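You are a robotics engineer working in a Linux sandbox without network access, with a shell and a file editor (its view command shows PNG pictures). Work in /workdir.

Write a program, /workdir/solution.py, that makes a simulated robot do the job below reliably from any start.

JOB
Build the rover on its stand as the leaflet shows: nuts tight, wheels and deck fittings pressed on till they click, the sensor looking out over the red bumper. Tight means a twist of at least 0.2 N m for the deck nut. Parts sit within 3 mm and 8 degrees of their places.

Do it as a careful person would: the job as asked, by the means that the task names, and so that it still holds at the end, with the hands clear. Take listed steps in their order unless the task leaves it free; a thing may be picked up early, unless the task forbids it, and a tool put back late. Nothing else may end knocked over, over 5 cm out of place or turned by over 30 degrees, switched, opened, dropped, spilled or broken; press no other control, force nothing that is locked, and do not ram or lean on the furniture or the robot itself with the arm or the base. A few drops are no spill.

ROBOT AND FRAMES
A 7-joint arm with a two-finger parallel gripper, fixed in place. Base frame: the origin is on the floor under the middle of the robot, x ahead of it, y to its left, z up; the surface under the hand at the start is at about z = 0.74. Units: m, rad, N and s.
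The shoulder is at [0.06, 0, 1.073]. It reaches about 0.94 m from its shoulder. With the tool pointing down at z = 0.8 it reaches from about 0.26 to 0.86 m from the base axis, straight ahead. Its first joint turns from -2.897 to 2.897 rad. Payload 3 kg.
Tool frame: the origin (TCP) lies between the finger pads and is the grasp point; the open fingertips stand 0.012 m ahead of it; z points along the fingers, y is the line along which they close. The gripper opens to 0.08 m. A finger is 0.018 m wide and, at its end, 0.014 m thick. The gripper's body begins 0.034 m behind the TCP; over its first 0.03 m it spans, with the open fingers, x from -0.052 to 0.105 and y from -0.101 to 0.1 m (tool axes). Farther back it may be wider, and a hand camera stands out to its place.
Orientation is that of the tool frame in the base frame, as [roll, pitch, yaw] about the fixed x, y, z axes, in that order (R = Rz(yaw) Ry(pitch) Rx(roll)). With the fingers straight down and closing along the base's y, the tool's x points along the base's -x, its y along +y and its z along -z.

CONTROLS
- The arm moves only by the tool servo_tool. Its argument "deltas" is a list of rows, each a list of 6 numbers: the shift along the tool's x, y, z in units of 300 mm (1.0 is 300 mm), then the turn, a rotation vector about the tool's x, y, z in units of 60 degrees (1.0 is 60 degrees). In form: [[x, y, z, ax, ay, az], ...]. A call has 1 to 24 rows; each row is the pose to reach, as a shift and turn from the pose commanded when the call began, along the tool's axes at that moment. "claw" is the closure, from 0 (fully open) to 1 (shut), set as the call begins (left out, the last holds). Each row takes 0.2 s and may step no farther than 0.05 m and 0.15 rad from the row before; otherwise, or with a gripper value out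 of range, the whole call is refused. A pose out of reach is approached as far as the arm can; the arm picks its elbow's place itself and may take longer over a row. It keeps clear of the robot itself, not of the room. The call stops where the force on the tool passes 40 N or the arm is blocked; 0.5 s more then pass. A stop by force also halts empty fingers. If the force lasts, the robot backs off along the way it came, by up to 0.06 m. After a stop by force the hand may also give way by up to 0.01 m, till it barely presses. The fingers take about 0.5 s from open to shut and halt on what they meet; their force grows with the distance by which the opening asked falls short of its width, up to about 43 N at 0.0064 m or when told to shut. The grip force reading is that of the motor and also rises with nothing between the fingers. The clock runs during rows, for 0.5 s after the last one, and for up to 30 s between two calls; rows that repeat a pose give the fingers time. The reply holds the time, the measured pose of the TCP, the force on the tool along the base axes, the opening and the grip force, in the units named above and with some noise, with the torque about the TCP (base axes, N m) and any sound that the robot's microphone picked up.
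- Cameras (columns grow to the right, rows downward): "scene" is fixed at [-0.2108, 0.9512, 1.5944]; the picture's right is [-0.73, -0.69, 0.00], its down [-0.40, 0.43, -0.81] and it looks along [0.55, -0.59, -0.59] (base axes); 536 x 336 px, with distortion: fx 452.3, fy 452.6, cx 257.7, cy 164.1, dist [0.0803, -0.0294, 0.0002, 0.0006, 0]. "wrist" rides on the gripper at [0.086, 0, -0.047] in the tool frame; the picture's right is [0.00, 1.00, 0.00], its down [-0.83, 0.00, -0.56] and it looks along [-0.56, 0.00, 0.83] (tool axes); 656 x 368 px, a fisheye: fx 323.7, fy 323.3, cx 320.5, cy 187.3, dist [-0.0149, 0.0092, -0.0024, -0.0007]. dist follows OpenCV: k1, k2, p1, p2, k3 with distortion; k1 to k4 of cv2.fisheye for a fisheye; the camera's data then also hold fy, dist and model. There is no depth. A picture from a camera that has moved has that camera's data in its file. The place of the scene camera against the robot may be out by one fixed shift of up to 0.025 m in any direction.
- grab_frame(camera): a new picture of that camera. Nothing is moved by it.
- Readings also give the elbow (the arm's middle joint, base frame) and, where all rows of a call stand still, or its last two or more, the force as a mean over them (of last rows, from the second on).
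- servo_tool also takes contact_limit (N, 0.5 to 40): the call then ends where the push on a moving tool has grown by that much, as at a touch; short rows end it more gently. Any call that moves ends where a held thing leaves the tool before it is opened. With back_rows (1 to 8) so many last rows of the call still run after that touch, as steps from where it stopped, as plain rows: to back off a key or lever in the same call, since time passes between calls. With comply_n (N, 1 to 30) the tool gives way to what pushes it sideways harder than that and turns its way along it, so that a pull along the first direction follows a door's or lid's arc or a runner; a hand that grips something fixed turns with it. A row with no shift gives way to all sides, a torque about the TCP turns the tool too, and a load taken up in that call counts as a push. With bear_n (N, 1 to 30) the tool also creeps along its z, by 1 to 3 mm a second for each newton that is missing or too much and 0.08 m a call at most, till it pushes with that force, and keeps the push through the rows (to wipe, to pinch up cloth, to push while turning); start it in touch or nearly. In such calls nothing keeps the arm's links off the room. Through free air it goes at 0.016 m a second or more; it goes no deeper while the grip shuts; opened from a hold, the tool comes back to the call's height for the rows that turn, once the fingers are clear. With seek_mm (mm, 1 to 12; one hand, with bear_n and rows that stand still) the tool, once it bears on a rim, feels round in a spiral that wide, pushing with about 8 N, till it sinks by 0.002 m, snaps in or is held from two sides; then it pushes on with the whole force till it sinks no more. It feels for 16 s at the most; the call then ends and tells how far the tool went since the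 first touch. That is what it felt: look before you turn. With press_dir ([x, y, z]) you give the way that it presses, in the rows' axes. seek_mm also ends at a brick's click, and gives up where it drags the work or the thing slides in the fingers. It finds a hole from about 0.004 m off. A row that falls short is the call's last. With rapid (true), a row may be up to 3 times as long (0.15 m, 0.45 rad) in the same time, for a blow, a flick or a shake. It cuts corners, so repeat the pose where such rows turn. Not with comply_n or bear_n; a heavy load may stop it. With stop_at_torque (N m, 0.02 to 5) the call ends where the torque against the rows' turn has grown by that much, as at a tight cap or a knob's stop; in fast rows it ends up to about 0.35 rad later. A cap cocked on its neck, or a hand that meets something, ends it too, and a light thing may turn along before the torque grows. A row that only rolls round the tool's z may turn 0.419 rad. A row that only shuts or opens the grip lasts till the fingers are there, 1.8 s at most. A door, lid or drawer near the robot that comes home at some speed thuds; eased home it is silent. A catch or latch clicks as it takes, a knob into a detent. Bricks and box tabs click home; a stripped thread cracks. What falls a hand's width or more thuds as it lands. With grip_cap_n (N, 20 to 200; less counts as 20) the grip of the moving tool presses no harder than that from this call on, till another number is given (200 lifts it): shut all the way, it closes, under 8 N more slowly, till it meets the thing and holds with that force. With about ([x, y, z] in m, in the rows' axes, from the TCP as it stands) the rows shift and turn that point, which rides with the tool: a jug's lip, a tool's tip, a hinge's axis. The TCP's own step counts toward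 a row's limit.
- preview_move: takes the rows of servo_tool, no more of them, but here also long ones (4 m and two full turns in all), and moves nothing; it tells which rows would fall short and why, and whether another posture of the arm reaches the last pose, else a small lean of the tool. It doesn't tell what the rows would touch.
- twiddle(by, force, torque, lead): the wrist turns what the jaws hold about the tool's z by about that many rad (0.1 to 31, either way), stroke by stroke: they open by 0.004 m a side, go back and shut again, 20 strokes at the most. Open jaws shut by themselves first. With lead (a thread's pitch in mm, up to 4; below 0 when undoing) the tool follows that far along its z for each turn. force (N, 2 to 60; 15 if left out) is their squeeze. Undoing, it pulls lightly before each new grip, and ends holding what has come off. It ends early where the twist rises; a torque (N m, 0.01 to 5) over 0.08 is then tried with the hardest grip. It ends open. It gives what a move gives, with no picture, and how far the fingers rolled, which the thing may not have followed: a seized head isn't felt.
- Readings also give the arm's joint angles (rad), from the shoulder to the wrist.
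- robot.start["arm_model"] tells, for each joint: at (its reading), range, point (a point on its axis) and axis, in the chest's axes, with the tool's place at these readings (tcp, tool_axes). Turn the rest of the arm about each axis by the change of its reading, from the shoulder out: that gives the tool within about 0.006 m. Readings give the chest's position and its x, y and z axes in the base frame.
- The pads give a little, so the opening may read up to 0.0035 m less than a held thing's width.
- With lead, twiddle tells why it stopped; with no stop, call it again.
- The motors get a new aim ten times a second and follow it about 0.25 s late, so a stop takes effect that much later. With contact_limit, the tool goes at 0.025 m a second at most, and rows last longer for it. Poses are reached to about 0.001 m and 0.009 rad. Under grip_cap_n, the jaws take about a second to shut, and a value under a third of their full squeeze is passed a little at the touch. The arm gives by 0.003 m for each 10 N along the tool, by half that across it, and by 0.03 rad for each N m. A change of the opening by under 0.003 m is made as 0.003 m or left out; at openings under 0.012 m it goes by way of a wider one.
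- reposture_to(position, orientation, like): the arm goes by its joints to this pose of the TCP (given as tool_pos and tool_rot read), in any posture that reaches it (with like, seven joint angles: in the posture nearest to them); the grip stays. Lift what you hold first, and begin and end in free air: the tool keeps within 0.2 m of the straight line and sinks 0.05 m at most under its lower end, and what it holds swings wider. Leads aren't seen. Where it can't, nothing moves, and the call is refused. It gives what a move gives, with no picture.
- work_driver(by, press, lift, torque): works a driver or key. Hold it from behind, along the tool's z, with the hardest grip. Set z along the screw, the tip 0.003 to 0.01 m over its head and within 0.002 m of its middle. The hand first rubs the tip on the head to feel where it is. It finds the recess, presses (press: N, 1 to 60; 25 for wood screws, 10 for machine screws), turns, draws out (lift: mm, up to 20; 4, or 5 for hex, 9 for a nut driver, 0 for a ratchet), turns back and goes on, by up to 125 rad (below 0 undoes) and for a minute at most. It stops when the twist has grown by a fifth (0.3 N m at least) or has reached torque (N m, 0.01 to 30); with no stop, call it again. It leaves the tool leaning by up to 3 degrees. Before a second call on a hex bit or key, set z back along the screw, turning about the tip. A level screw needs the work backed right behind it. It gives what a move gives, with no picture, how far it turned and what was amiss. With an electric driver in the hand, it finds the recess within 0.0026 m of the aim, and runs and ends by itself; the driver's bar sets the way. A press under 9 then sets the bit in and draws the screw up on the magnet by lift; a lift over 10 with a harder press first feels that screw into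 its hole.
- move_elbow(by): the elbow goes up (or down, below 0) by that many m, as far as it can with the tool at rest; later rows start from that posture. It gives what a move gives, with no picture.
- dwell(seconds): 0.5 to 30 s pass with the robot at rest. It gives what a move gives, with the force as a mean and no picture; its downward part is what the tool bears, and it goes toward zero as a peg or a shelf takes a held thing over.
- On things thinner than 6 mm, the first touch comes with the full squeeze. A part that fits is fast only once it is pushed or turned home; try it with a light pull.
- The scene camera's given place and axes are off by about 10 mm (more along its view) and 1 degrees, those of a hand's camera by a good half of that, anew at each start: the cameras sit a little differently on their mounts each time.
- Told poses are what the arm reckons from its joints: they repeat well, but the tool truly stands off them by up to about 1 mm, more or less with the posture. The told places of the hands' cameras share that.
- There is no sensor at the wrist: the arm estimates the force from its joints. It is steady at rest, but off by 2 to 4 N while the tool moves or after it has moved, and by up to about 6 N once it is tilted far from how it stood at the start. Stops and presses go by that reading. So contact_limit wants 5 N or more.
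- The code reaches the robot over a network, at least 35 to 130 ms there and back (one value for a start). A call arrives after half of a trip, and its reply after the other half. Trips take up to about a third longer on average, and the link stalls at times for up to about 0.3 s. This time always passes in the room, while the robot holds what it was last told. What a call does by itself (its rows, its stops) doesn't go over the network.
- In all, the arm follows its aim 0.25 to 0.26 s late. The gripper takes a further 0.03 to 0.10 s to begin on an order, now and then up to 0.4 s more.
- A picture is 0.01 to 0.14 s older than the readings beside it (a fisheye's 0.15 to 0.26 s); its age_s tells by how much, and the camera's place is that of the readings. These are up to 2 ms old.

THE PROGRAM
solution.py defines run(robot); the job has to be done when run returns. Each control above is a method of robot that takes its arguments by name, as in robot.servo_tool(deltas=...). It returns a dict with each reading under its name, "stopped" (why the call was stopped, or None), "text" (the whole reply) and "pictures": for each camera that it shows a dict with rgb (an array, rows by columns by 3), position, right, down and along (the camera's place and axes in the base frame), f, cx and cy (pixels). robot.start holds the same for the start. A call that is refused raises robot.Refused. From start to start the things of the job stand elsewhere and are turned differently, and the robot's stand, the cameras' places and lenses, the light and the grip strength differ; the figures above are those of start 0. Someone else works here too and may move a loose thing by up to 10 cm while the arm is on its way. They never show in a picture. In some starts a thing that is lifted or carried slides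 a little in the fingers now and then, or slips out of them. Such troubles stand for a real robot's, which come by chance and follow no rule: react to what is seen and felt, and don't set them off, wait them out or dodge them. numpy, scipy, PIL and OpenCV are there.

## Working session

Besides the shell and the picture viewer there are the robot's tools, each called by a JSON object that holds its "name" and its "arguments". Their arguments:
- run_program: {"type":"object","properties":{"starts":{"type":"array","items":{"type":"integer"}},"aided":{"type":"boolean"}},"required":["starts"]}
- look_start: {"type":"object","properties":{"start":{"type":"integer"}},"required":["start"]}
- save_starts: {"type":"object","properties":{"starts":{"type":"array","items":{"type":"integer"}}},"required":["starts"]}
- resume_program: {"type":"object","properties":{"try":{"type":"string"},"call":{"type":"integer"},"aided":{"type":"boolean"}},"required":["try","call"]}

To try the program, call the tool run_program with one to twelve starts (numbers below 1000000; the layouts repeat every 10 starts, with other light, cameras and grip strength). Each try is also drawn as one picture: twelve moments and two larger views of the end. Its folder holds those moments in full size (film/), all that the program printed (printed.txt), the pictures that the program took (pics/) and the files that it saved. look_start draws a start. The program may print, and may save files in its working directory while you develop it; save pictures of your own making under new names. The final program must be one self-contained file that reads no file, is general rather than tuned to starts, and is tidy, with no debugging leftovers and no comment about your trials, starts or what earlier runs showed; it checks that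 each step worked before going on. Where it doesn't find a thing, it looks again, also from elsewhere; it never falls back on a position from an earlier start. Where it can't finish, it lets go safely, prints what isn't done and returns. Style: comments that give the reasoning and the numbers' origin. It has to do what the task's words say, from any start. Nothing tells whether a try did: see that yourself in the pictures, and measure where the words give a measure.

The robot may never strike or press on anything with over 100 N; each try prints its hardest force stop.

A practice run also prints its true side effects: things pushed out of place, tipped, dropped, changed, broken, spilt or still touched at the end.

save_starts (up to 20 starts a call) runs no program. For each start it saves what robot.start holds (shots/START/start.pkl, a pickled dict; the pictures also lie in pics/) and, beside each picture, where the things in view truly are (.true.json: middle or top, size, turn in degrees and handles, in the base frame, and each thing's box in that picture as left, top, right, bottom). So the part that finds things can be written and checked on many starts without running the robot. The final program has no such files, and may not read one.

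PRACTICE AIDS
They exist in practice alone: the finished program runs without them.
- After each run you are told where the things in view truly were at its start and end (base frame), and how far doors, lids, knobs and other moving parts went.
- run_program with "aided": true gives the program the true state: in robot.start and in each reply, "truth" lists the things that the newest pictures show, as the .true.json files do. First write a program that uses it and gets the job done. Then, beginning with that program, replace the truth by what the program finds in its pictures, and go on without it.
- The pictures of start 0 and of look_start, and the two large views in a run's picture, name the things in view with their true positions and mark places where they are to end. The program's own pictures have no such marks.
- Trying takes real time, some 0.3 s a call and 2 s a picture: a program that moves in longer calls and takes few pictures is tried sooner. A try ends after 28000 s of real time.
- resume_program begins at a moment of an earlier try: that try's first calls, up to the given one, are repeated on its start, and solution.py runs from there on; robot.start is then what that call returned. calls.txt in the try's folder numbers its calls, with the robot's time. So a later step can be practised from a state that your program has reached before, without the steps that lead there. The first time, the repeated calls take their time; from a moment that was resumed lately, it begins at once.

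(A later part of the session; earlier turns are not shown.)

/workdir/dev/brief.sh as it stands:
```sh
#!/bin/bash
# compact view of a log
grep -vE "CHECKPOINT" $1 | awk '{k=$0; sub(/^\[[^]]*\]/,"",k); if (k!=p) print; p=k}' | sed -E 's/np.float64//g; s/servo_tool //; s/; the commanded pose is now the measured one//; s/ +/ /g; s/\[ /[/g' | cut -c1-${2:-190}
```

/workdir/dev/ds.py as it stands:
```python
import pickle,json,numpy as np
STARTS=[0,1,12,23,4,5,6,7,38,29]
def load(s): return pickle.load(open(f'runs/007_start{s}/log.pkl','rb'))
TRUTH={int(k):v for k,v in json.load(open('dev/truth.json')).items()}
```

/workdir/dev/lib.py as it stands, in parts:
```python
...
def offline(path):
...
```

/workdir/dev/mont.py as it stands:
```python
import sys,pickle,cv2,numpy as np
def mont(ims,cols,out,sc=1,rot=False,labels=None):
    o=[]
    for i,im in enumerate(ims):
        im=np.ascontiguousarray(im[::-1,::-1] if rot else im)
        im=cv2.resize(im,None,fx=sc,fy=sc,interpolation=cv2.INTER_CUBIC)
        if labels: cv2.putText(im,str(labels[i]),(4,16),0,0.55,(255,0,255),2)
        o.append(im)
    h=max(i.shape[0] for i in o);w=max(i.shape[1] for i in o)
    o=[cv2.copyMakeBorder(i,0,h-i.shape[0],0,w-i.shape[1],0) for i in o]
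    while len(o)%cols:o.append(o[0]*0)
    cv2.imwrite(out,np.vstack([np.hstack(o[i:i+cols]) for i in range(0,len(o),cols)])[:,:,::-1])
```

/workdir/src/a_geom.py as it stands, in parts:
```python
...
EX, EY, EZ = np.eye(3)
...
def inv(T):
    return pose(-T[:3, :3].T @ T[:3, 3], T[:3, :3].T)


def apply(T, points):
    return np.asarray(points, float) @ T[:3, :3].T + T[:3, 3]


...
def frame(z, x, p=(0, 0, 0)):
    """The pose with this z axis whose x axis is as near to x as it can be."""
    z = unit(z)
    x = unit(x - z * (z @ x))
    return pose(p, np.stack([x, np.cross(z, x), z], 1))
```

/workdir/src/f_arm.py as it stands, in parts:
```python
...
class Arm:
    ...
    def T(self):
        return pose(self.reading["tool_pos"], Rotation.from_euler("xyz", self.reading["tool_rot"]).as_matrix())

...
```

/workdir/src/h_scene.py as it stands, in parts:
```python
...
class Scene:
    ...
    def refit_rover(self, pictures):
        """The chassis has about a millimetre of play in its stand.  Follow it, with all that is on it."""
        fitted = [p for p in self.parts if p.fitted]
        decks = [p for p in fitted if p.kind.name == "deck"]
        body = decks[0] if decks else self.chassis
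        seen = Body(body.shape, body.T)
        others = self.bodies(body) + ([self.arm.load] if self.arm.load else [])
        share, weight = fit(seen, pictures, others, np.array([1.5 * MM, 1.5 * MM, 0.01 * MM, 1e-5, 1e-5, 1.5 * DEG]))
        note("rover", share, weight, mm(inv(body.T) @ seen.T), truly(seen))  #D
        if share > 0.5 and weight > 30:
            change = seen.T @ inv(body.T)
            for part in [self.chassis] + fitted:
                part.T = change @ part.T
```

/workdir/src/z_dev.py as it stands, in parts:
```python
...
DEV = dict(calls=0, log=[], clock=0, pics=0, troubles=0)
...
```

```bash
cd /workdir; python3 - <<'E'
import re
p='src/h_scene.py'; s=open(p).read()
s=s.replace("""            change = seen.T @ inv(body.T)
""","""            change = seen.T @ inv(body.T)
            change = frame(EZ, change[:3, 0], change[:3, 3])  # squared up, or rounding errors would treble each time
""")
open(p,'w').write(s)
E
bash dev/brief.sh runs/017_start120/log.txt 170 | grep -vE "short|deltas=|in hand|gripped|rover 0|twiddle" | cut -c1-170
```

```text
[2 t2 c2] chassis [0.4364 0.1834 0.7945] [(0.6854627129424746)]
[20 t36 c13] mount [-0.9895 5.9516 -2.3446] [2.3381 0.0634 -4.8857] 0.9104 [0.4547 0.1803 0.7945]
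[20 t36 c14] gather deck [(0.77)]
[20 t36 c18] gather wheel [(0.63), (0.62), (0.58), (0.56)]
[20 t36 c19] gather control unit [(0.61)]
[20 t36 c19] gather power pack [(0.78)]
[20 t36 c22] gather motor [(0.59), (0.58), (0.51), (0.49)]
[20 t36 c23] gather nut [(0.45), (0.39), (0.35)]
[20 t36 c24] gather beacon [(0.73), (0.72)]
[20 t36 c25] gather sensor [(0.47)]
[20 t36 c27] gather spacer [(0.62), (0.51)]
[22 t62 c28] close nut [0.5487 -0.0964 0.7476] 0.3888 [(0.6)]
[23 t64 c44] MOVE sensor [0.3966 0.1106 0.7512] cost 5.7514 to [0.4135 0.4004 0.7511] [-0.9976 0. 0.0698]
[25 t83 c44] confirm sensor [0.56] 0.8936 [-0.02 -0.26 -0.57] [-0.05 -0.07 -0.02] truth distance sensor off [-0.2 0. 0.3] yaw 174.0 tilt 86
[32 t104 c49] put sensor [0.39 0.1 -0.26] [-0.06 0.09 0.2 ]
[36 t109 c50] MOVE power pack [0.5714 0.2918 0.7502] cost 2.2102 to [0.6199 0.3151 0.75 ] [0. 0. 1.]
[38 t113 c51] confirm power pack [0.81] 0.9475 [0.02 0.12 -0.09] [0.08 0. -0.04] truth power pack off [0.4 -0.3 1.1] yaw -106.0 tilt 0
[44 t128 c51] put power pack [-0.42 -0.8 0.07] [0.02 -0.2 -0.15]
[48 t132 c52] FIT power pack [0.6199 0.3151 0.75 ] cost 1.4279
[50 t136 c52] confirm power pack [0.73] 0.8297 [0.57 0.28 -0.04] [-0.01 0.03 -0.18] truth power pack off [0.3 -0.5 1. ] yaw -150.0 tilt 0
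[56 t151 c55] ## DROP power pack at [-99. -75. 49.]
[56 t151 c55] TROUBLE the part slipped out
[66 t166 c56] confirm control unit [0.52] 0.925 [-0.07 0.11 0.17] [0.01 -0. 0.05] truth rover deck off [70.3 111.7 1.9] yaw -88.0 tilt 0
[66 t166 c56] confirm motor [0.64, 0.39] 0.8747 [0.12 -0.28 0.08] [0.01 0.01 -0.13] truth drive motor off [-0.2 -0.3 0.5] yaw 4.0 tilt 90
[66 t166 c56] confirm motor [0.56, 0.44] 0.8518 [-0.22 0.04 -0.03] [-0.03 -0. 0.12] truth drive motor off [0.3 -0.2 0.5] yaw 173.0 tilt 90
[66 t166 c57] confirm spacer [0.57] 0.9001 [-0.16 -0.37 0.03] [0. 0. 5.61] truth spacer off [-0.2 0.2 0.6] yaw -12.0 tilt 0
[66 t166 c57] gather power pack [(0.88)]
[66 t166 c67] MOVE power pack [0.55 0.3132 0.7501] cost 5.5438 to [0.6049 0.4501 0.7694] [1. 0. 0.]
[69 t185 c67] confirm power pack [0.92] 0.9696 [0.13 0.16 0.01] [-0.01 0. -0.03] truth power pack off [0. 0.4 1.1] yaw -141.0 tilt 180
[75 t201 c69] put power pack [-0.04 -0.01 0.76] [0.19 0.02 -0.02]
[79 t206 c75] MOVE power pack [0.6049 0.4501 0.7694] cost 0.7508 to [0.3945 -0.1048 0.7694] [1. 0. 0.]
[81 t215 c76] confirm power pack [0.83] 0.919 [-0.2 0.22 1.8 ] [0.02 0.06 0.01] truth power pack off [0.1 -0.1 0.2] yaw -180.0 tilt 90
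[88 t236 c79] put power pack [-0.4 0.48 -0.74] [-0.18 0.06 -0.21]
[92 t241 c79] MOVE power pack [0.3945 -0.1048 0.7694] cost 6.0234 to [0.6049 0.4501 0.75 ] [0. 0. 1.]
[94 t245 c80] confirm power pack [0.72] 0.9039 [0.03 0.31 0.28] [-0.1 -0.03 -0.01] truth power pack off [-0.2 0.5 0.4] yaw 180.0 tilt 90
[101 t266 c83] put power pack [0.33 0.17 -0.4 ] [0.07 0.16 0.13]
[105 t270 c83] FIT power pack [0.6049 0.4501 0.75 ] cost 1.4069
[107 t273 c84] confirm power pack [0.72] 0.8164 [-0.14 0.36 0.05] [-0.01 -0.07 0.02] truth power pack off [0.1 0.4 1.1] yaw -150.0 tilt 0
[117 t294 c87] seated power pack 0.9229 177.4652 [0.48 -0.8 -0.36] [0.13 -0.05 -0.22] truth power pack off [0.6 -0.6 1. ] yaw 90.0 tilt 0
[118 t297 c88] FIT motor [0.4528 0.3337 0.7515] cost 4.0782
[120 t300 c88] confirm motor [0.56, 0.36] 0.7777 [-0.08 -0.15 -0.12] [0.05 -0.03 1.09] truth drive motor off [-0.5 -0.4 0.4] yaw 4.0 tilt 90
[133 t330 c92] seated motor 0.7891 117.8179 [-0.13 -0.16 0.05] [0.39 0.31 -0.39] truth drive motor off [0. -0.3 0.5] yaw 179.0 tilt 90
[134 t332 c93] FIT motor [0.3115 0.3129 0.7516] cost 1.89
[136 t336 c93] confirm motor [0.6, 0.37] 0.7247 [-0.8 0.08 0.04] [0.01 -0. -0.34] truth drive motor off [-1.2 -0.4 0.6] yaw 19.0 tilt 90
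[142 t352 c95] ## DROP motor at [7. -76. 50.]
[142 t352 c95] TROUBLE the part slipped out
[152 t370 c97] confirm beacon [0.75] 0.9754 [0.08 -0. 0.14] [-0.01 -1.41 -0. ] truth beacon light off [-0.5 0.4 0.3] yaw 14.0 tilt 90
[152 t370 c98] confirm spacer [0.3] 0.8876 [0.09 0.06 0.03] [0. 0. -1.37] truth spacer off [-0.1 0.2 0.6] yaw -12.0 tilt 0
[152 t370 c99] gather motor [(0.49)]
[152 t370 c107] FIT motor [0.3303 0.3854 0.7516] cost 1.5065
[155 t388 c108] confirm motor [0.52, 0.32] 0.7566 [-0.66 -0.91 0.03] [-0. -0.02 -0.42] truth drive motor off [0.8 -0.6 0.5] yaw 172.0 tilt 90
[165 t408 c111] seated motor 0.7511 109.6425 [-0.32 0.17 -0.18] [-0.05 0.33 0.06] truth drive motor off [-0.4 -0.7 0.5] yaw 180.0 tilt 90
[166 t410 c112] MOVE motor [0.5363 0.3968 0.7515] cost 2.3297 to [0.56 0.383 0.7515] [0. 0. 1.]
[168 t415 c113] confirm motor [0.51, 0.39] 0.7646 [-0.15 0.2 -0.16] [-0.07 -0. 0.27] truth drive motor off [0.5 -0.4 0.3] yaw 173.0 tilt 90
[174 t428 c113] put motor [-0.54 0.38 0.05] [-0. -0.02 0.27]
[178 t432 c114] FIT motor [0.5601 0.375 0.7515] cost 3.84
[180 t437 c115] confirm motor [0.58, 0.44] 0.7632 [-1.92 -0.37 -0.12] [0. -0.06 0.14] truth drive motor off [0. 0.4 0.4] yaw -180.0 tilt 90
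[186 t453 c118] ## DROP motor at [-24. -103. 33.]
[186 t453 c118] TROUBLE the part slipped out
[196 t470 c120] confirm sensor [0.73] 0.9249 [-0.14 0.23 -1.54] [0.11 0. -0.01] truth spacer off [-24. -117.9 0.4] yaw -49.0 tilt 0
[196 t470 c120] confirm spacer [0.0] 0.0358 [-0. 0.63 0. ] [-0. 0. -0.] truth drive motor off [30.8 -27.2 0.6] yaw -68.0 tilt 90
[196 t470 c120] confirm motor [0.52, 0.47] 0.7887 [0.42 -0.01 -0.24] [-0.02 -0.08 -0.02] truth drive motor off [0.2 -0.5 0.8] yaw 94.0 tilt 0
[196 t470 c121] gather motor [(0.59)]
[196 t470 c132] gather spacer [(0.17), (0.1)]
[198 t487 c133] close spacer [0.2589 0.2381 0.7478] 0.174 []
[200 t492 c134] close spacer [0.6578 0.5651 0.7478] 0.1032 []
[200 t492 c138] askew spacer ((0.0), (0.04440161291431578), array([0.4799, 0.4652, 0.7484]))
[207 t512 c148] gather spacer [(0.11), (0.1)]
[209 t527 c149] close spacer [0.4592 0.5013 0.7479] 0.1066 []
[211 t531 c150] close spacer [0.2543 0.2235 0.7478] 0.1035 []
[211 t531 c153] askew spacer ((0.0), (0.0), array([0.4121, 0.312 , 0.7519]))
[231 t574 c186] gather spacer []
[231 t574 c190] askew spacer ((0.0), (0.033459238589501054), array([0.4818, 0.4718, 0.7451]))
[231 t574 c194] askew spacer ((0.12155562828147633), (0.16581496201309145), array([0.6869, 0.2267, 0.7708]))
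[238 t623 c201] askew close 0.2718 0.364 [721.95 289.39 817.69] [-70.53 -16.9 -86.07] truth drive motor off [226. 30.3 60.8] yaw 94.0 tilt 0
[238 t623 c204] FIT motor [0.4171 0.2729 0.7516] cost 4.2727
[240 t635 c204] confirm motor [0.61, 0.41] 0.7929 [-0.59 -0.2 0.13] [-0.02 -0.04 -0.17] truth drive motor off [0.1 0.5 0.4] yaw -68.0 tilt 90
[250 t655 c207] seated motor 0.7599 106.181 [0.08 -0.15 0.02] [0.14 0. 0.47] truth drive motor off [-1.1 0.4 0.5] yaw -1.0 tilt 90
[251 t657 c209] MOVE motor [0.4962 0.2585 0.7578] cost 3.3704 to [0.5307 0.3456 0.7499] [0. 1. 0.]
[253 t662 c209] confirm motor [0.63, 0.42] 0.8063 [0.07 0.1 0.18] [0.01 -0.11 0.02] truth drive motor off [0.3 -0.4 0.9] yaw 94.0 tilt 0
[259 t676 c211] put motor [0.53 -0.09 0.43] [-0.19 -0.04 -0.08]
[263 t680 c212] MOVE motor [0.5307 0.3455 0.7579] cost 6.7156 to [0.3248 0.3403 0.7515] [0. 0. 1.]
[265 t686 c212] confirm motor [0.33, 0.28] 0.7443 [-0.28 0.16 -0.36] [-0.03 0.84 -0.02] truth drive motor off [0.3 -0.8 1.1] yaw 90.0 tilt 0
[271 t703 c214] put motor [-0.27 -0.06 0.95] [-0.16 0.12 0.13]
[275 t707 c215] FIT motor [0.3207 0.3471 0.7515] cost 1.4897
[277 t712 c216] confirm motor [0.58, 0.41] 0.7823 [-1.55 -1.08 -0.08] [0.01 0.02 -2.18] truth drive motor off [-0.8 -0.4 0.4] yaw 28.0 tilt 90
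[289 t731 c217] seated motor 0.7766 107.7869 [-0.05 0.54 0.18] [-0.32 -0.39 -0.23] truth drive motor off [-0.9 -0.8 0.5] yaw -1.0 tilt 90
[290 t733 c217] FIT spacer [0.4484 0.537 0.7515] cost 0.75
[292 t738 c218] confirm spacer [0.73] 0.9132 [-0.27 0.18 0.01] [-0. 0. -12.21] truth spacer off [0.1 0.2 0.6] yaw -49.0 tilt 0
[298 t754 c220] ## DROP spacer at [-59. -91. 46.]
[298 t754 c220] TROUBLE the part slipped out
[308 t768 c222] gather spacer [(0.73)]
[308 t768 c228] MOVE spacer [0.5139 0.2709 0.7517] cost 1.9667 to [0.5167 0.345 0.7515] [0. 0. 1.]
[310 t782 c229] confirm spacer [0.78] 0.8684 [-0.03 -0.02 0.04] [0. 0. -9.03] truth spacer off [-0.2 -0.2 0.7] yaw -98.0 tilt 0
[314 t790 c229] TROUBLE the spacer is not squarely in the fingers
[321 t803 c230] confirm spacer [0.0] 0.0308 [-0.19 -3.56 -0. ] [0. -0. 0.03] truth drive motor off [19.2 39.3 -53.3] yaw 179.0 tilt 90
[321 t803 c230] gather spacer [(0.71)]
[321 t803 c233] FIT spacer [0.5941 0.2197 0.7517] cost 2.105
[324 t815 c233] confirm spacer [0.76] 0.9412 [-0.19 -0.03 0. ] [0. 0. 2.01] truth spacer off [-0.1 -0.3 0.7] yaw -97.0 tilt 0
[335 t840 c236] seated spacer 0.7035 37.2079 [0.21 -0.85 0.07] [-0.13 -0.04 0. ] truth spacer off [-0.3 -0.8 0.5] yaw 92.0 tilt 0
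[336 t842 c239] BAFFLED [(array([-266., -112., 23.]), array([0.8017, -0.4198, 0.4255]))]
[336 t842 c239] TROUBLE there is no way to take a spacer
[343 t854 c240] confirm spacer [0.08] 0.1099 [0.84 1.22 -0.37] [4.78 -2.5 2.53] truth drive motor off [228.9 59.1 12.8] yaw 180.0 tilt 90
[343 t854 c244] gather spacer []
[343 t854 c247] askew spacer ((0.1917266833737274), (0.26451471190256987), array([0.6752, 0.1111, 0.7705]))
[349 t874 c251] askew close 0.165 0.2443 [715.18 182.03 824.3 ] [-62.51 -65.7 -73.49] truth spacer off [208.2 1. 19.4] yaw 92.0 tilt 0
[356 t893 c257] gather spacer []
[356 t893 c260] askew spacer ((0.0), (0.146379308925965), array([0.5515, 0.0739, 0.7549]))
[377 t942 c288] gather spacer []
[377 t942 c291] askew spacer ((0.0), (0.019309605258643434), array([0.4817, 0.4708, 0.7442]))
[377 t942 c295] askew spacer ((0.4433102201006141), (0.6266369385102464), array([0.6909, 0.3154, 0.7518]))
[384 t989 c299] askew close 0.2411 0.3135 [693.41 315.89 750.4 ] [-73.93 -82.44 -82.68] truth drive motor off [199.4 86.9 -54.5] yaw 180.0 tilt 90
[384 t989 c303] askew spacer ((0.0), (0.023874536916422294), array([0.3871, -0.1761, 0.7458]))
[384 t989 c305] askew spacer ((0.17983376299731008), (0.3037106616031053), array([0.6609, -0.0366, 0.7539]))
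[390 t1010 c311] askew close 0.216 0.3076 [670.93 7.66 779.66] [-111.95 68.06 -104.13] truth deck nut off [121.9 103.6 32.7] yaw -8.0 tilt 0
[410 t1052 c345] gather spacer [(0.39), (0.13), (0.12), (0.12)]
[412 t1087 c345] close spacer [0.2457 0.2408 0.7478] 0.3904 []
[414 t1092 c346] close spacer [0.2404 0.6581 0.7478] 0.1251 []
[417 t1102 c347] close spacer [0.4795 -0.1288 0.7478] 0.1237 [(0.12)]
[417 t1102 c349] askew spacer ((0.0), (0.23865819338793623), array([0.4743, 0.4714, 0.7517]))
[417 t1102 c352] askew spacer ((0.33657309650395995), (0.4834317135052295), array([0.6825, 0.228 , 0.7704]))
[424 t1124 c357] askew close 0.2198 0.354 [721.22 149.85 837.37] [-100.47 -107.12 -37.04] truth spacer off [214.2 -31.1 32.4] yaw 92.0 tilt 0
[424 t1124 c359] askew spacer ((0.0), (0.2429089905805917), array([0.3891, -0.1725, 0.7477]))
[424 t1124 c362] askew spacer ((0.2829056379414744), (0.3995551862843995), array([0.6627, -0.0744, 0.7627]))
[430 t1146 c367] askew close 0.1881 0.2868 [664.98 -74.93 763.1 ] [-83.16 -87.62 -83.56] truth deck nut off [115.9 21.1 16.2] yaw -8.0 tilt 0
[451 t1190 c395] gather spacer []
[451 t1190 c398] askew spacer ((0.0), (0.025410172887491218), array([0.482 , 0.4707, 0.7459]))
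[451 t1190 c401] askew spacer ((0.43865836466848523), (0.6359905798750048), array([0.6911, 0.3151, 0.7516]))
[458 t1236 c406] askew close 0.2768 0.3813 [691.48 315.69 749.1 ] [-73.95 -96.08 -82.63] truth drive motor off [197.4 86.7 -55.8] yaw 180.0 tilt 90
[458 t1236 c407] BAFFLED [(array([-236., -136., -45.]), array([0.8804, 0.4006, -0.2537]))]
[458 t1236 c407] TROUBLE there is no way to take a spacer
[465 t1253 c408] confirm spacer [0.23] 0.314 [-0.06 0.12 -0.08] [0.62 0.28 -0.18] truth drive motor off [197.6 86.6 -55.8] yaw 180.0 tilt 90
[465 t1253 c413] gather spacer []
[465 t1253 c416] askew spacer ((0.15927644014174722), (0.22078060219671183), array([0.6816, 0.2249, 0.7605]))
[472 t1274 c420] askew close 0.2073 0.2899 [686.88 228.59 779.26] [-72.7 -77.82 -59. ] truth spacer off [179.9 47.6 -25.6] yaw 92.0 tilt 0
[479 t1295 c427] gather spacer []
[479 t1295 c430] askew spacer ((0.08010048466028112), (0.21555907794772622), array([0.2576, 0.2252, 0.7535]))
[500 t1345 c459] gather spacer [(0.29), (0.11)]
[502 t1374 c460] close spacer [0.1855 -0.2442 0.7478] 0.2944 []
[504 t1379 c461] close spacer [0.4789 -0.1279 0.7478] 0.1075 []
[504 t1379 c465] askew spacer ((0.0), (0.04586906734150438), array([0.4818, 0.4699, 0.7461]))
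[504 t1379 c469] askew spacer ((0.4268480128324692), (0.6105412847426438), array([0.6902, 0.3151, 0.7514]))
[511 t1403 c474] askew close 0.2594 0.3758 [684.59 208.59 759.62] [48.21 -84.34 117.81] truth spacer off [177.5 27.6 -45.3] yaw 92.0 tilt 0
[511 t1403 c478] askew spacer ((0.0), (0.098714731992537), array([0.3859, -0.1762, 0.751 ]))
[511 t1403 c481] askew spacer ((0.4204373041873109), (0.5492218255674266), array([0.6574, -0.0694, 0.7611]))
[518 t1430 c486] askew close 0.1849 0.2756 [714.14 71.67 840.14] [-41.34 -50.32 -89.88] truth drive motor off [220.1 -61.4 35.2] yaw 179.0 tilt 90
[538 t1474 c516] gather spacer [(0.38), (0.12)]
[540 t1506 c517] close spacer [0.2458 0.2405 0.7478] 0.3785 []
[542 t1511 c517] close spacer [0.2405 0.6579 0.7478] 0.1231 []
[542 t1511 c519] askew spacer ((0.0), (0.18761215853255808), array([0.4735, 0.4692, 0.7521]))
[542 t1511 c521] askew spacer ((0.24778733724837743), (0.3526685843966221), array([0.6856, 0.2203, 0.7656]))
[548 t1531 c525] askew close 0.2863 0.3852 [688.76 236.79 771.08] [44.69 -103.74 82.5 ] truth spacer off [181.7 55.8 -33.8] yaw 92.0 tilt 0
[548 t1531 c528] BAFFLED [(array([-234., -57., -23.]), array([0.8105, -0.566 , -0.1508]))]
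[548 t1531 c528] TROUBLE there is no way to take a spacer
[555 t1549 c529] confirm spacer [0.21] 0.2807 [-0.51 -1.06 1.23] [3.17 -2.21 -0.59] truth spacer off [182.7 54.4 -33.8] yaw 92.0 tilt 0
[555 t1549 c533] gather spacer []
[555 t1549 c536] askew spacer ((0.19112647288448878), (0.270465453890758), array([0.6787, 0.123 , 0.7712]))
[562 t1570 c540] askew close 0.2529 0.3461 [689.72 231.84 770.51] [-64.79 -45.62 -64.84] truth spacer off [182.7 50.8 -34.4] yaw 92.0 tilt 0
[569 t1590 c545] gather spacer []
[569 t1590 c547] askew spacer ((7.378470058625012e-05), (0.009190125430121265), array([0.5431, 0.0689, 0.7548]))
[590 t1637 c569] gather spacer []
[590 t1637 c571] askew spacer ((0.0), (0.05638275242832083), array([0.4803, 0.4695, 0.745 ]))
[590 t1637 c574] askew spacer ((0.4584382609423544), (0.6254996325423846), array([0.6909, 0.3154, 0.7506]))
[597 t1676 c577] askew close 0.3563 0.4826 [691.23 315.74 748.41] [-73.09 -90.41 -84.23] truth drive motor off [197.2 86.8 -56.5] yaw 180.0 tilt 90
[597 t1676 c578] BAFFLED [(array([-236., -136., -46.]), array([0.913 , 0.3643, -0.1835]))]
[597 t1676 c578] STUCK there is no way to take a spacer
[597 t1676 c578] FIT deck [0.4805 -0.0007 0.7505] cost 0.0649
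[599 t1684 c578] confirm deck [0.85] 0.9549 [-0.42 -0.3 -0.05] [0.12 0.16 -0.03] truth rover deck off [-0.1 0.7 0.4] yaw -88.0 tilt 0
[605 t1697 c581] ## DROP deck at [-16. 45. 91.]
[605 t1697 c581] TROUBLE the part slipped out
[615 t1712 c582] confirm control unit [0.17] 0.6724 [0.3 -0.23 0.01] [0.01 0. 0.07] truth control unit off [0. 0. 0.9] yaw 80.0 tilt 0
[615 t1712 c583] gather deck [(0.23)]
[617 t1717 c583] close deck [0.4554 0.0416 0.7504] 0.2346 [(0.31)]
[617 t1717 c587] askew deck ((0.8260655971997831), (0.8946299873767617), array([0.4552, 0.0425, 0.7622]))
[624 t1734 c591] askew close 0.8521 0.9074 [467.53 44.59 752.88] [3. 15.46 -177.49] truth rover deck off [-0.8 0.5 0.3] yaw -88.0 tilt 10
[624 t1734 c593] FIT deck [0.4552 0.0425 0.7623] cost 2.5578
[626 t1744 c594] confirm deck [0.83] 0.967 [-0.05 -0.06 0.02] [-0.04 0.04 -0.04] truth rover deck off [-0.7 0.6 0.3] yaw -88.0 tilt 10
[636 t1763 c598] seated deck 0.9714 153.1509 [-1.04 -1.01 0.17] [0.15 -0.06 -0.15] truth rover deck off [-1.7 -0.8 -0.5] yaw -90.0 tilt 0
[637 t1765 c598] FIT nut [0.4501 -0.256 0.7475] cost 0.9938
[639 t1769 c598] confirm nut [0.51] 0.7212 [0.24 0.37 0. ] [0. -0. -4.95] truth deck nut off [-0.7 0.4 0.5] yaw -37.0 tilt 0
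[645 t1784 c599] ## DROP nut at [-75. 109. 22.]
[645 t1784 c599] TROUBLE the part slipped out
[655 t1800 c600] confirm control unit [0.56] 0.8696 [0.08 -1.07 0.09] [-0.02 0. 0.21] truth deck nut off [23.1 41.1 5. ] yaw -37.0 tilt 0
[655 t1800 c602] gather nut [(0.35)]
[657 t1806 c602] close nut [0.5274 0.0712 0.7531] 0.3465 [(0.21)]
[657 t1806 c606] askew nut ((0.6059664463988987), (0.8397359578254517), array([0.5283, 0.0707, 0.7481]))
[664 t1823 c610] askew close 0.5707 0.816 [528.63 70.92 747.58] [46.01 168.28 7.5 ] truth deck nut off [0.6 -0.1 0.6] yaw -37.0 tilt 0
[664 t1823 c614] FIT nut [0.5493 -0.096 0.7475] cost 1.1153
[667 t1838 c614] confirm nut [0.51] 0.7205 [-0.33 -0.43 0.01] [0. 0.01 -6.65] truth deck nut off [-0.1 -0.4 0.5] yaw -8.0 tilt 0
[687 t2015 c616] seated nut 0.1521 67.1201 [-0.07 -0.13 0.01] [0.02 0.02 -0. ] truth deck nut off [0.6 2.7 0.5] yaw -79.0 tilt 0
[693 t2028 c617] seated nut 0.5254 123.5426 [0.77 -1.69 -0.32] [0.34 0.26 -0. ] truth deck nut off [0.6 2.7 0.5] yaw -79.0 tilt 0
[696 t2034 c618] FIT wheel [0.4333 -0.1762 0.7734] cost 0.7817
[698 t2037 c619] confirm wheel [0.51, 0.36] 0.7321 [-0.15 -0.18 0.08] [0.13 -0.96 0. ] truth rover wheel off [-0.9 -0.3 0.2] yaw 8.0 tilt 90
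[704 t2051 c619] ## DROP wheel at [-59. 100. 16.]
[704 t2051 c619] TROUBLE the part slipped out
[714 t2068 c621] confirm control unit [0.58] 0.9061 [-0.81 -0.52 -0.18] [-0.03 -0.01 -0.1 ] truth deck nut off [24. 41.5 4.8] yaw -37.0 tilt 0
[714 t2068 c621] confirm nut [0.55] 0.7751 [0.04 0.15 0.05] [0.27 -0.41 3.83] truth deck nut off [0.7 0.1 0.5] yaw -37.0 tilt 0
[714 t2068 c622] gather wheel [(0.6)]
[714 t2068 c629] FIT wheel [0.5322 -0.1631 0.7733] cost 0.7531
[717 t2084 c630] confirm wheel [0.53, 0.42] 0.7618 [-1.54 0.01 0.13] [0.02 0.27 0. ] truth rover wheel off [-0.3 -0.4 0.3] yaw 8.0 tilt 90
[723 t2097 c631] ## DROP wheel at [-64. 115. 17.]
[723 t2097 c631] TROUBLE the part slipped out
[733 t2114 c632] confirm control unit [0.21] 0.6564 [-1.05 -0.91 -0.05] [-0.02 -0.03 -1.73] truth rover wheel off [40.2 -1.8 -11.3] yaw -82.0 tilt 31
[733 t2114 c632] confirm nut [0.6] 0.807 [0.06 0.03 -0. ] [-0.02 0.02 -0.19] truth deck nut off [0.6 0.1 0.5] yaw -37.0 tilt 0
[733 t2114 c633] confirm wheel [0.48, 0.33] 0.8865 [0.02 -0.06 0.11] [0.02 -0.02 -0.09] truth rover wheel off [-0.9 0.6 0.5] yaw -22.0 tilt 180
[733 t2114 c638] gather wheel []
[733 t2114 c643] askew wheel ((9.36019464801712e-05), (0.2751622366813095), array([0.7006, 0.1051, 0.8114]))
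[740 t2141 c647] gather wheel [(0.28), (0.22), (0.12)]
[740 t2141 c647] close wheel [0.1105 -0.1176 0.7683] 0.282 []
[740 t2141 c647] close wheel [0.099 -0.0753 0.7683] 0.2152 []
[742 t2148 c647] close wheel [0.5123 0.1147 0.7508] 0.1242 []
[742 t2148 c651] askew wheel ((0.36562785431000144), (0.8633003287819403), array([0.5126, 0.1151, 0.7638]))
[749 t2165 c656] askew close 0.4038 0.7808 [513.02 115.25 762.83] [-8.09 -30.55 -1.05] truth rover wheel off [-0.1 0.3 0. ] yaw -82.0 tilt 31
[749 t2165 c664] FIT wheel [0.523 0.4873 0.7734] cost 0.6457
[752 t2185 c664] confirm wheel [0.54, 0.41] 0.8047 [-0.42 -0.23 -0.23] [-0.13 -0.77 -0. ] truth rover wheel off [0.5 0.3 0.2] yaw 30.0 tilt 90
[764 t2208 c666] FIT wheel [0.6099 0.5366 0.7734] cost 0.7137
[766 t2212 c667] confirm wheel [0.49, 0.35] 0.7725 [-1.7 -0.41 -0.31] [-0.18 -0.56 -0. ] truth rover wheel off [0.5 -0.8 0. ] yaw 30.0 tilt 90
[779 t2238 c672] MOVE wheel [0.5081 0.0336 0.7505] cost 4.4161 to [0.4232 0.0149 0.7683] [0.2588 0.9659 0. ]
[781 t2245 c672] confirm wheel [0.6, 0.46] 0.7359 [0.34 0.08 0. ] [-0.01 -0. -1.04] truth rover wheel off [-0.6 0.5 0.5] yaw -22.0 tilt 180
[788 t2264 c673] put wheel [0.39 -1.09 0.22] [-0. -0.07 0.02]
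[792 t2269 c675] FIT wheel [0.423 0.0151 0.7683] cost 1.2625
[795 t2277 c675] confirm wheel [0.59, 0.47] 0.7759 [-0.57 0.33 0.75] [0. 0.39 0. ] truth rover wheel off [-0.3 1. 0.5] yaw -119.0 tilt 90
[810 t2321 c678] TROUBLE the arm was stopped on its way
[817 t2334 c679] confirm control unit [0.54] 0.9267 [-3.47 -1.83 -0.03] [-0.02 -0.03 -0.06] truth rover wheel off [48. -12.7 -9.3] yaw -79.0 tilt 25
[817 t2334 c679] confirm nut [0.62] 0.8839 [-0.03 -0.36 -0.04] [0. -0. 0.07] truth deck nut off [0.5 -0.2 0.5] yaw -37.0 tilt 0
[817 t2334 c679] confirm wheel [0.0, 0.0] 0.146 [-0.12 -0.4 -0.01] [6.78 -1.73 11.36] truth rover wheel off [3.8 -12.1 2. ] yaw -79.0 tilt 25
[817 t2334 c685] gather wheel [(0.55), (0.14)]
[819 t2346 c685] close wheel [0.0713 0.5216 0.7683] 0.1379 []
[819 t2346 c691] askew wheel ((0.009035723417560138), (0.2713743810114733), array([0.6798, 0.0423, 0.7611]))
[826 t2368 c694] gather wheel [(0.2)]
[826 t2368 c694] close wheel [0.0965 -0.0768 0.7683] 0.1975 []
[826 t2368 c699] askew wheel ((0.3944927734707442), (0.8417533811990247), array([0.5092, 0.1273, 0.7611]))
[832 t2390 c706] askew close 0.3415 0.7899 [509.34 127.36 761.38] [-6.8 -25.47 17.02] truth rover wheel off [0.2 0.4 0.6] yaw -79.0 tilt 25
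[832 t2390 c745] MOVE wheel [0.5396 -0.0469 0.7508] cost 3.5913 to [0.4276 0.0007 0.7683] [0.5 0.866 0. ]
[834 t2425 c747] confirm wheel [0.54, 0.42] 0.6851 [0.15 0.05 -0. ] [0.01 -0. 5.68] truth rover wheel off [-0.2 0.2 0.8] yaw 2.0 tilt 0
[840 t2441 c748] put wheel [-0.56 0.14 0.72] [-0.05 -0.06 0.07]
[844 t2446 c749] FIT wheel [0.4278 0.0006 0.7683] cost 1.2578
[847 t2454 c750] confirm wheel [0.62, 0.57] 0.8589 [-2.8 1.73 -0.71] [-0.09 -0.16 0. ] truth rover wheel off [-0.5 0.1 0.4] yaw 60.0 tilt 90
[859 t2479 c761] BAFFLED [(array([-54., 54., -33.]), array([0.4055, -0.1772, 0.8968]))]
[859 t2479 c761] TROUBLE there is no way to take a wheel
[866 t2498 c762] confirm control unit [0.52] 0.9336 [-2.05 -1.66 -0.04] [0. -0.01 0.67] truth rover wheel off [48.3 -11.5 -9.3] yaw -77.0 tilt 25
[866 t2498 c762] confirm nut [0.64] 0.892 [0.08 -0.21 -0.05] [0.06 -0.07 0.73] truth deck nut off [0.3 -0.3 0.6] yaw -37.0 tilt 0
[866 t2498 c763] confirm wheel [0.28, 0.28] 0.8692 [1.13 -0.54 -0.59] [1.42 -0.62 3.14] truth rover wheel off [-0.4 0.2 0.6] yaw -77.0 tilt 25
[866 t2498 c776] BAFFLED [(array([-56., 54., -33.]), array([0.4146, -0.1547, 0.8968]))]
[866 t2498 c776] TROUBLE there is no way to take a wheel
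[873 t2526 c777] confirm control unit [0.45] 0.9049 [0.01 -0.31 0.11] [-0. -0.02 0.17] truth rover wheel off [48.4 -11.2 -9.2] yaw -77.0 tilt 25
[873 t2526 c777] confirm nut [0.6] 0.865 [-0.01 0.15 -0.02] [0.4 -0.54 5.22] truth deck nut off [0.4 -0.2 0.6] yaw -37.0 tilt 0
[873 t2526 c778] confirm wheel [0.19, 0.19] 0.7807 [0.17 0.08 0.02] [-0.52 0.2 -1.12] truth rover wheel off [-0.3 0.3 0.7] yaw -77.0 tilt 25
[873 t2526 c787] BAFFLED [(array([-57., 53., -33.]), array([0.4114, -0.1627, 0.8968]))]
[873 t2526 c787] TROUBLE there is no way to take a wheel
[880 t2549 c788] confirm control unit [0.45] 0.9314 [-0.03 0.09 -0.05] [0. -0.01 -0.16] truth rover wheel off [48.4 -11.3 -9.3] yaw -77.0 tilt 25
[880 t2549 c789] confirm nut [0.62] 0.8674 [-0.08 0.13 0. ] [0.38 -0.42 4.43] truth deck nut off [0.5 -0.1 0.6] yaw -37.0 tilt 0
[880 t2549 c789] confirm wheel [0.22, 0.2] 0.8066 [0.13 -0. 0. ] [0.53 -0.2 1.14] truth rover wheel off [-0.2 0.3 0.8] yaw -77.0 tilt 25
[880 t2549 c799] BAFFLED [(array([-57., 53., -33.]), array([0.4144, -0.1545, 0.8969]))]
[880 t2549 c799] STUCK there is no way to take a wheel
[880 t2549 c807] Traceback (most recent call last):
 File "solution.py", line 2260, in run
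 job.do(step)
 ~~~~~~^^^^^^
 File "solution.py", line 2081, in do
 self.advance(step[0].kind)
 ~~~~~~~~~~~~^^^^^^^^^^^^^^
 File "solution.py", line 2050, in advance
 if any(map(action, parts)):
 ~~~^^^^^^^^^^^^^^^^^^^^
 File "solution.py", line 2019, in make_room
 if self.planner(part, scene.bodies(part, other)).effort(part.T) < effort - 0.3 and self.move(other):
 ~~~~~~~~~^^^^^^^
 File "solution.py", line 2006, in move
 plan = planner.staged(part.T)
 File "solution.py", line 1499, in staged
 needed, tried = self.turns_needed(T), set()
 ~~~~~~~~~~~~~~~~~^^^
 File "solution.py", line 1480, in turns_needed
 nearest = max(T[2, :3] @ goal[2, :3] for _, goal in self.goals)
ValueError: max() iterable argument is empty

[880 t2549 c807] end; pictures 271
```

```bash
cd /workdir; export OMP_NUM_THREADS=1; ls runs/017_start120/ | grep -E "^p0(18|19|20)" ; cat dev/show.py; cat > dev/t41.py <<'E'
import sys; A=sys.argv[1:]; sys.argv=['x']
exec(open('dev/lib.py').read())
for fn in A[1:]:
    job=offline(fn);sc=job.scene
    print(fn)
    for t in DEV['truth'] or []:
        if A[0] in t['name']: print('  truth',np.round(apply(inv(sc.chassis.T),t['centre'])*1000),t.get('tilt'),t.get('box'))
    for p in sc.parts:
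        if A[0] in p.kind.name: print('  model',np.round(apply(inv(sc.chassis.T),p.middle)*1000),p.T[2,:3])
E
timeout 200 python3 dev/t41.py spacer runs/017_start120/p01{5,9}*.pkl runs/017_start120/p020*.pkl
```

```text
p0180.pkl
p0192.pkl
p0194.pkl
p0196.pkl
p0198.pkl
p0200.pkl
p0202.pkl
p0204.pkl
p0207.pkl
p0209.pkl
exec(open('dev/lib.py').read())
ims=[]
for f in sys.argv[2:]:
    job=offline(f'runs/{sys.argv[1]}/p{int(f):04d}.pkl');p=job.pic
    im=np.clip(p.rgb*125,0,255).astype(np.uint8)
    im=np.ascontiguousarray(im);cv2.putText(im,f,(5,20),0,0.7,(255,255,0),2);ims.append(im)
mont(ims,3,'v/a.png',0.8)
runs/017_start120/p0150.pkl
  truth [  6. -64. -43.] 0 None
  truth [   8. -356.  -43.] 0 None
  model [   7. -356.  -43.] [0. 0. 1.]
  model [  7. -64. -43.] [ 0. -0.  1.]
runs/017_start120/p0152.pkl
  truth [  6. -64. -43.] 0 None
  truth [   8. -356.  -43.] 0 None
  model [   7. -356.  -43.] [0. 0. 1.]
  model [  7. -64. -43.] [ 0. -0.  1.]
runs/017_start120/p0155.pkl
  truth [  7. -64. -43.] 0 None
  truth [   9. -356.  -43.] 0 None
  model [   9. -356.  -43.] [0. 0. 1.]
  model [  7. -64. -43.] [-0.  0.  1.]
runs/017_start120/p0192.pkl
  truth [ 46. -33. -43.] 0 None
  truth [   8. -357.  -43.] 0 None
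  model [   7. -357.  -43.] [0. 0. 1.]
  model [  7. -65. -43.] [-0.  0.  1.]
runs/017_start120/p0194.pkl
  truth [ 46. -33. -43.] 0 None
  truth [   8. -357.  -43.] 0 None
  model [   7. -357.  -43.] [0. 0. 1.]
  model [  7. -65. -43.] [-0.  0.  1.]
runs/017_start120/p0196.pkl
  truth [ 46. -33. -43.] 0 None
  truth [   8. -357.  -43.] 0 None
  model [   7. -357.  -43.] [0. 0. 1.]
  model [  7. -65. -43.] [-0.  0.  1.]
runs/017_start120/p0198.pkl
  truth [ 47. -33. -43.] 0 None
  truth [   8. -356.  -43.] 0 None
  model [   8. -356.  -43.] [0. 0. 1.]
runs/017_start120/p0200.pkl
  truth [ 47. -33. -43.] 0 None
  truth [   8. -356.  -43.] 0 None
  model [   8. -356.  -43.] [0. 0. 1.]
runs/017_start120/p0202.pkl
  truth [ 47. -33. -43.] 0 None
  truth [   8. -356.  -43.] 0 None
  model [   8. -356.  -43.] [0. 0. 1.]
runs/017_start120/p0204.pkl
  truth [ 47. -33. -43.] 0 None
  truth [   8. -356.  -43.] 0 None
  model [   8. -356.  -43.] [0. 0. 1.]
runs/017_start120/p0207.pkl
  truth [ 47. -33. -43.] 0 None
  truth [   8. -356.  -43.] 0 None
  model [   8. -356.  -43.] [0. 0. 1.]
runs/017_start120/p0209.pkl
  truth [ 47. -33. -43.] 0 None
  truth [   8. -356.  -43.] 0 None
  model [   8. -356.  -43.] [0. 0. 1.]
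```

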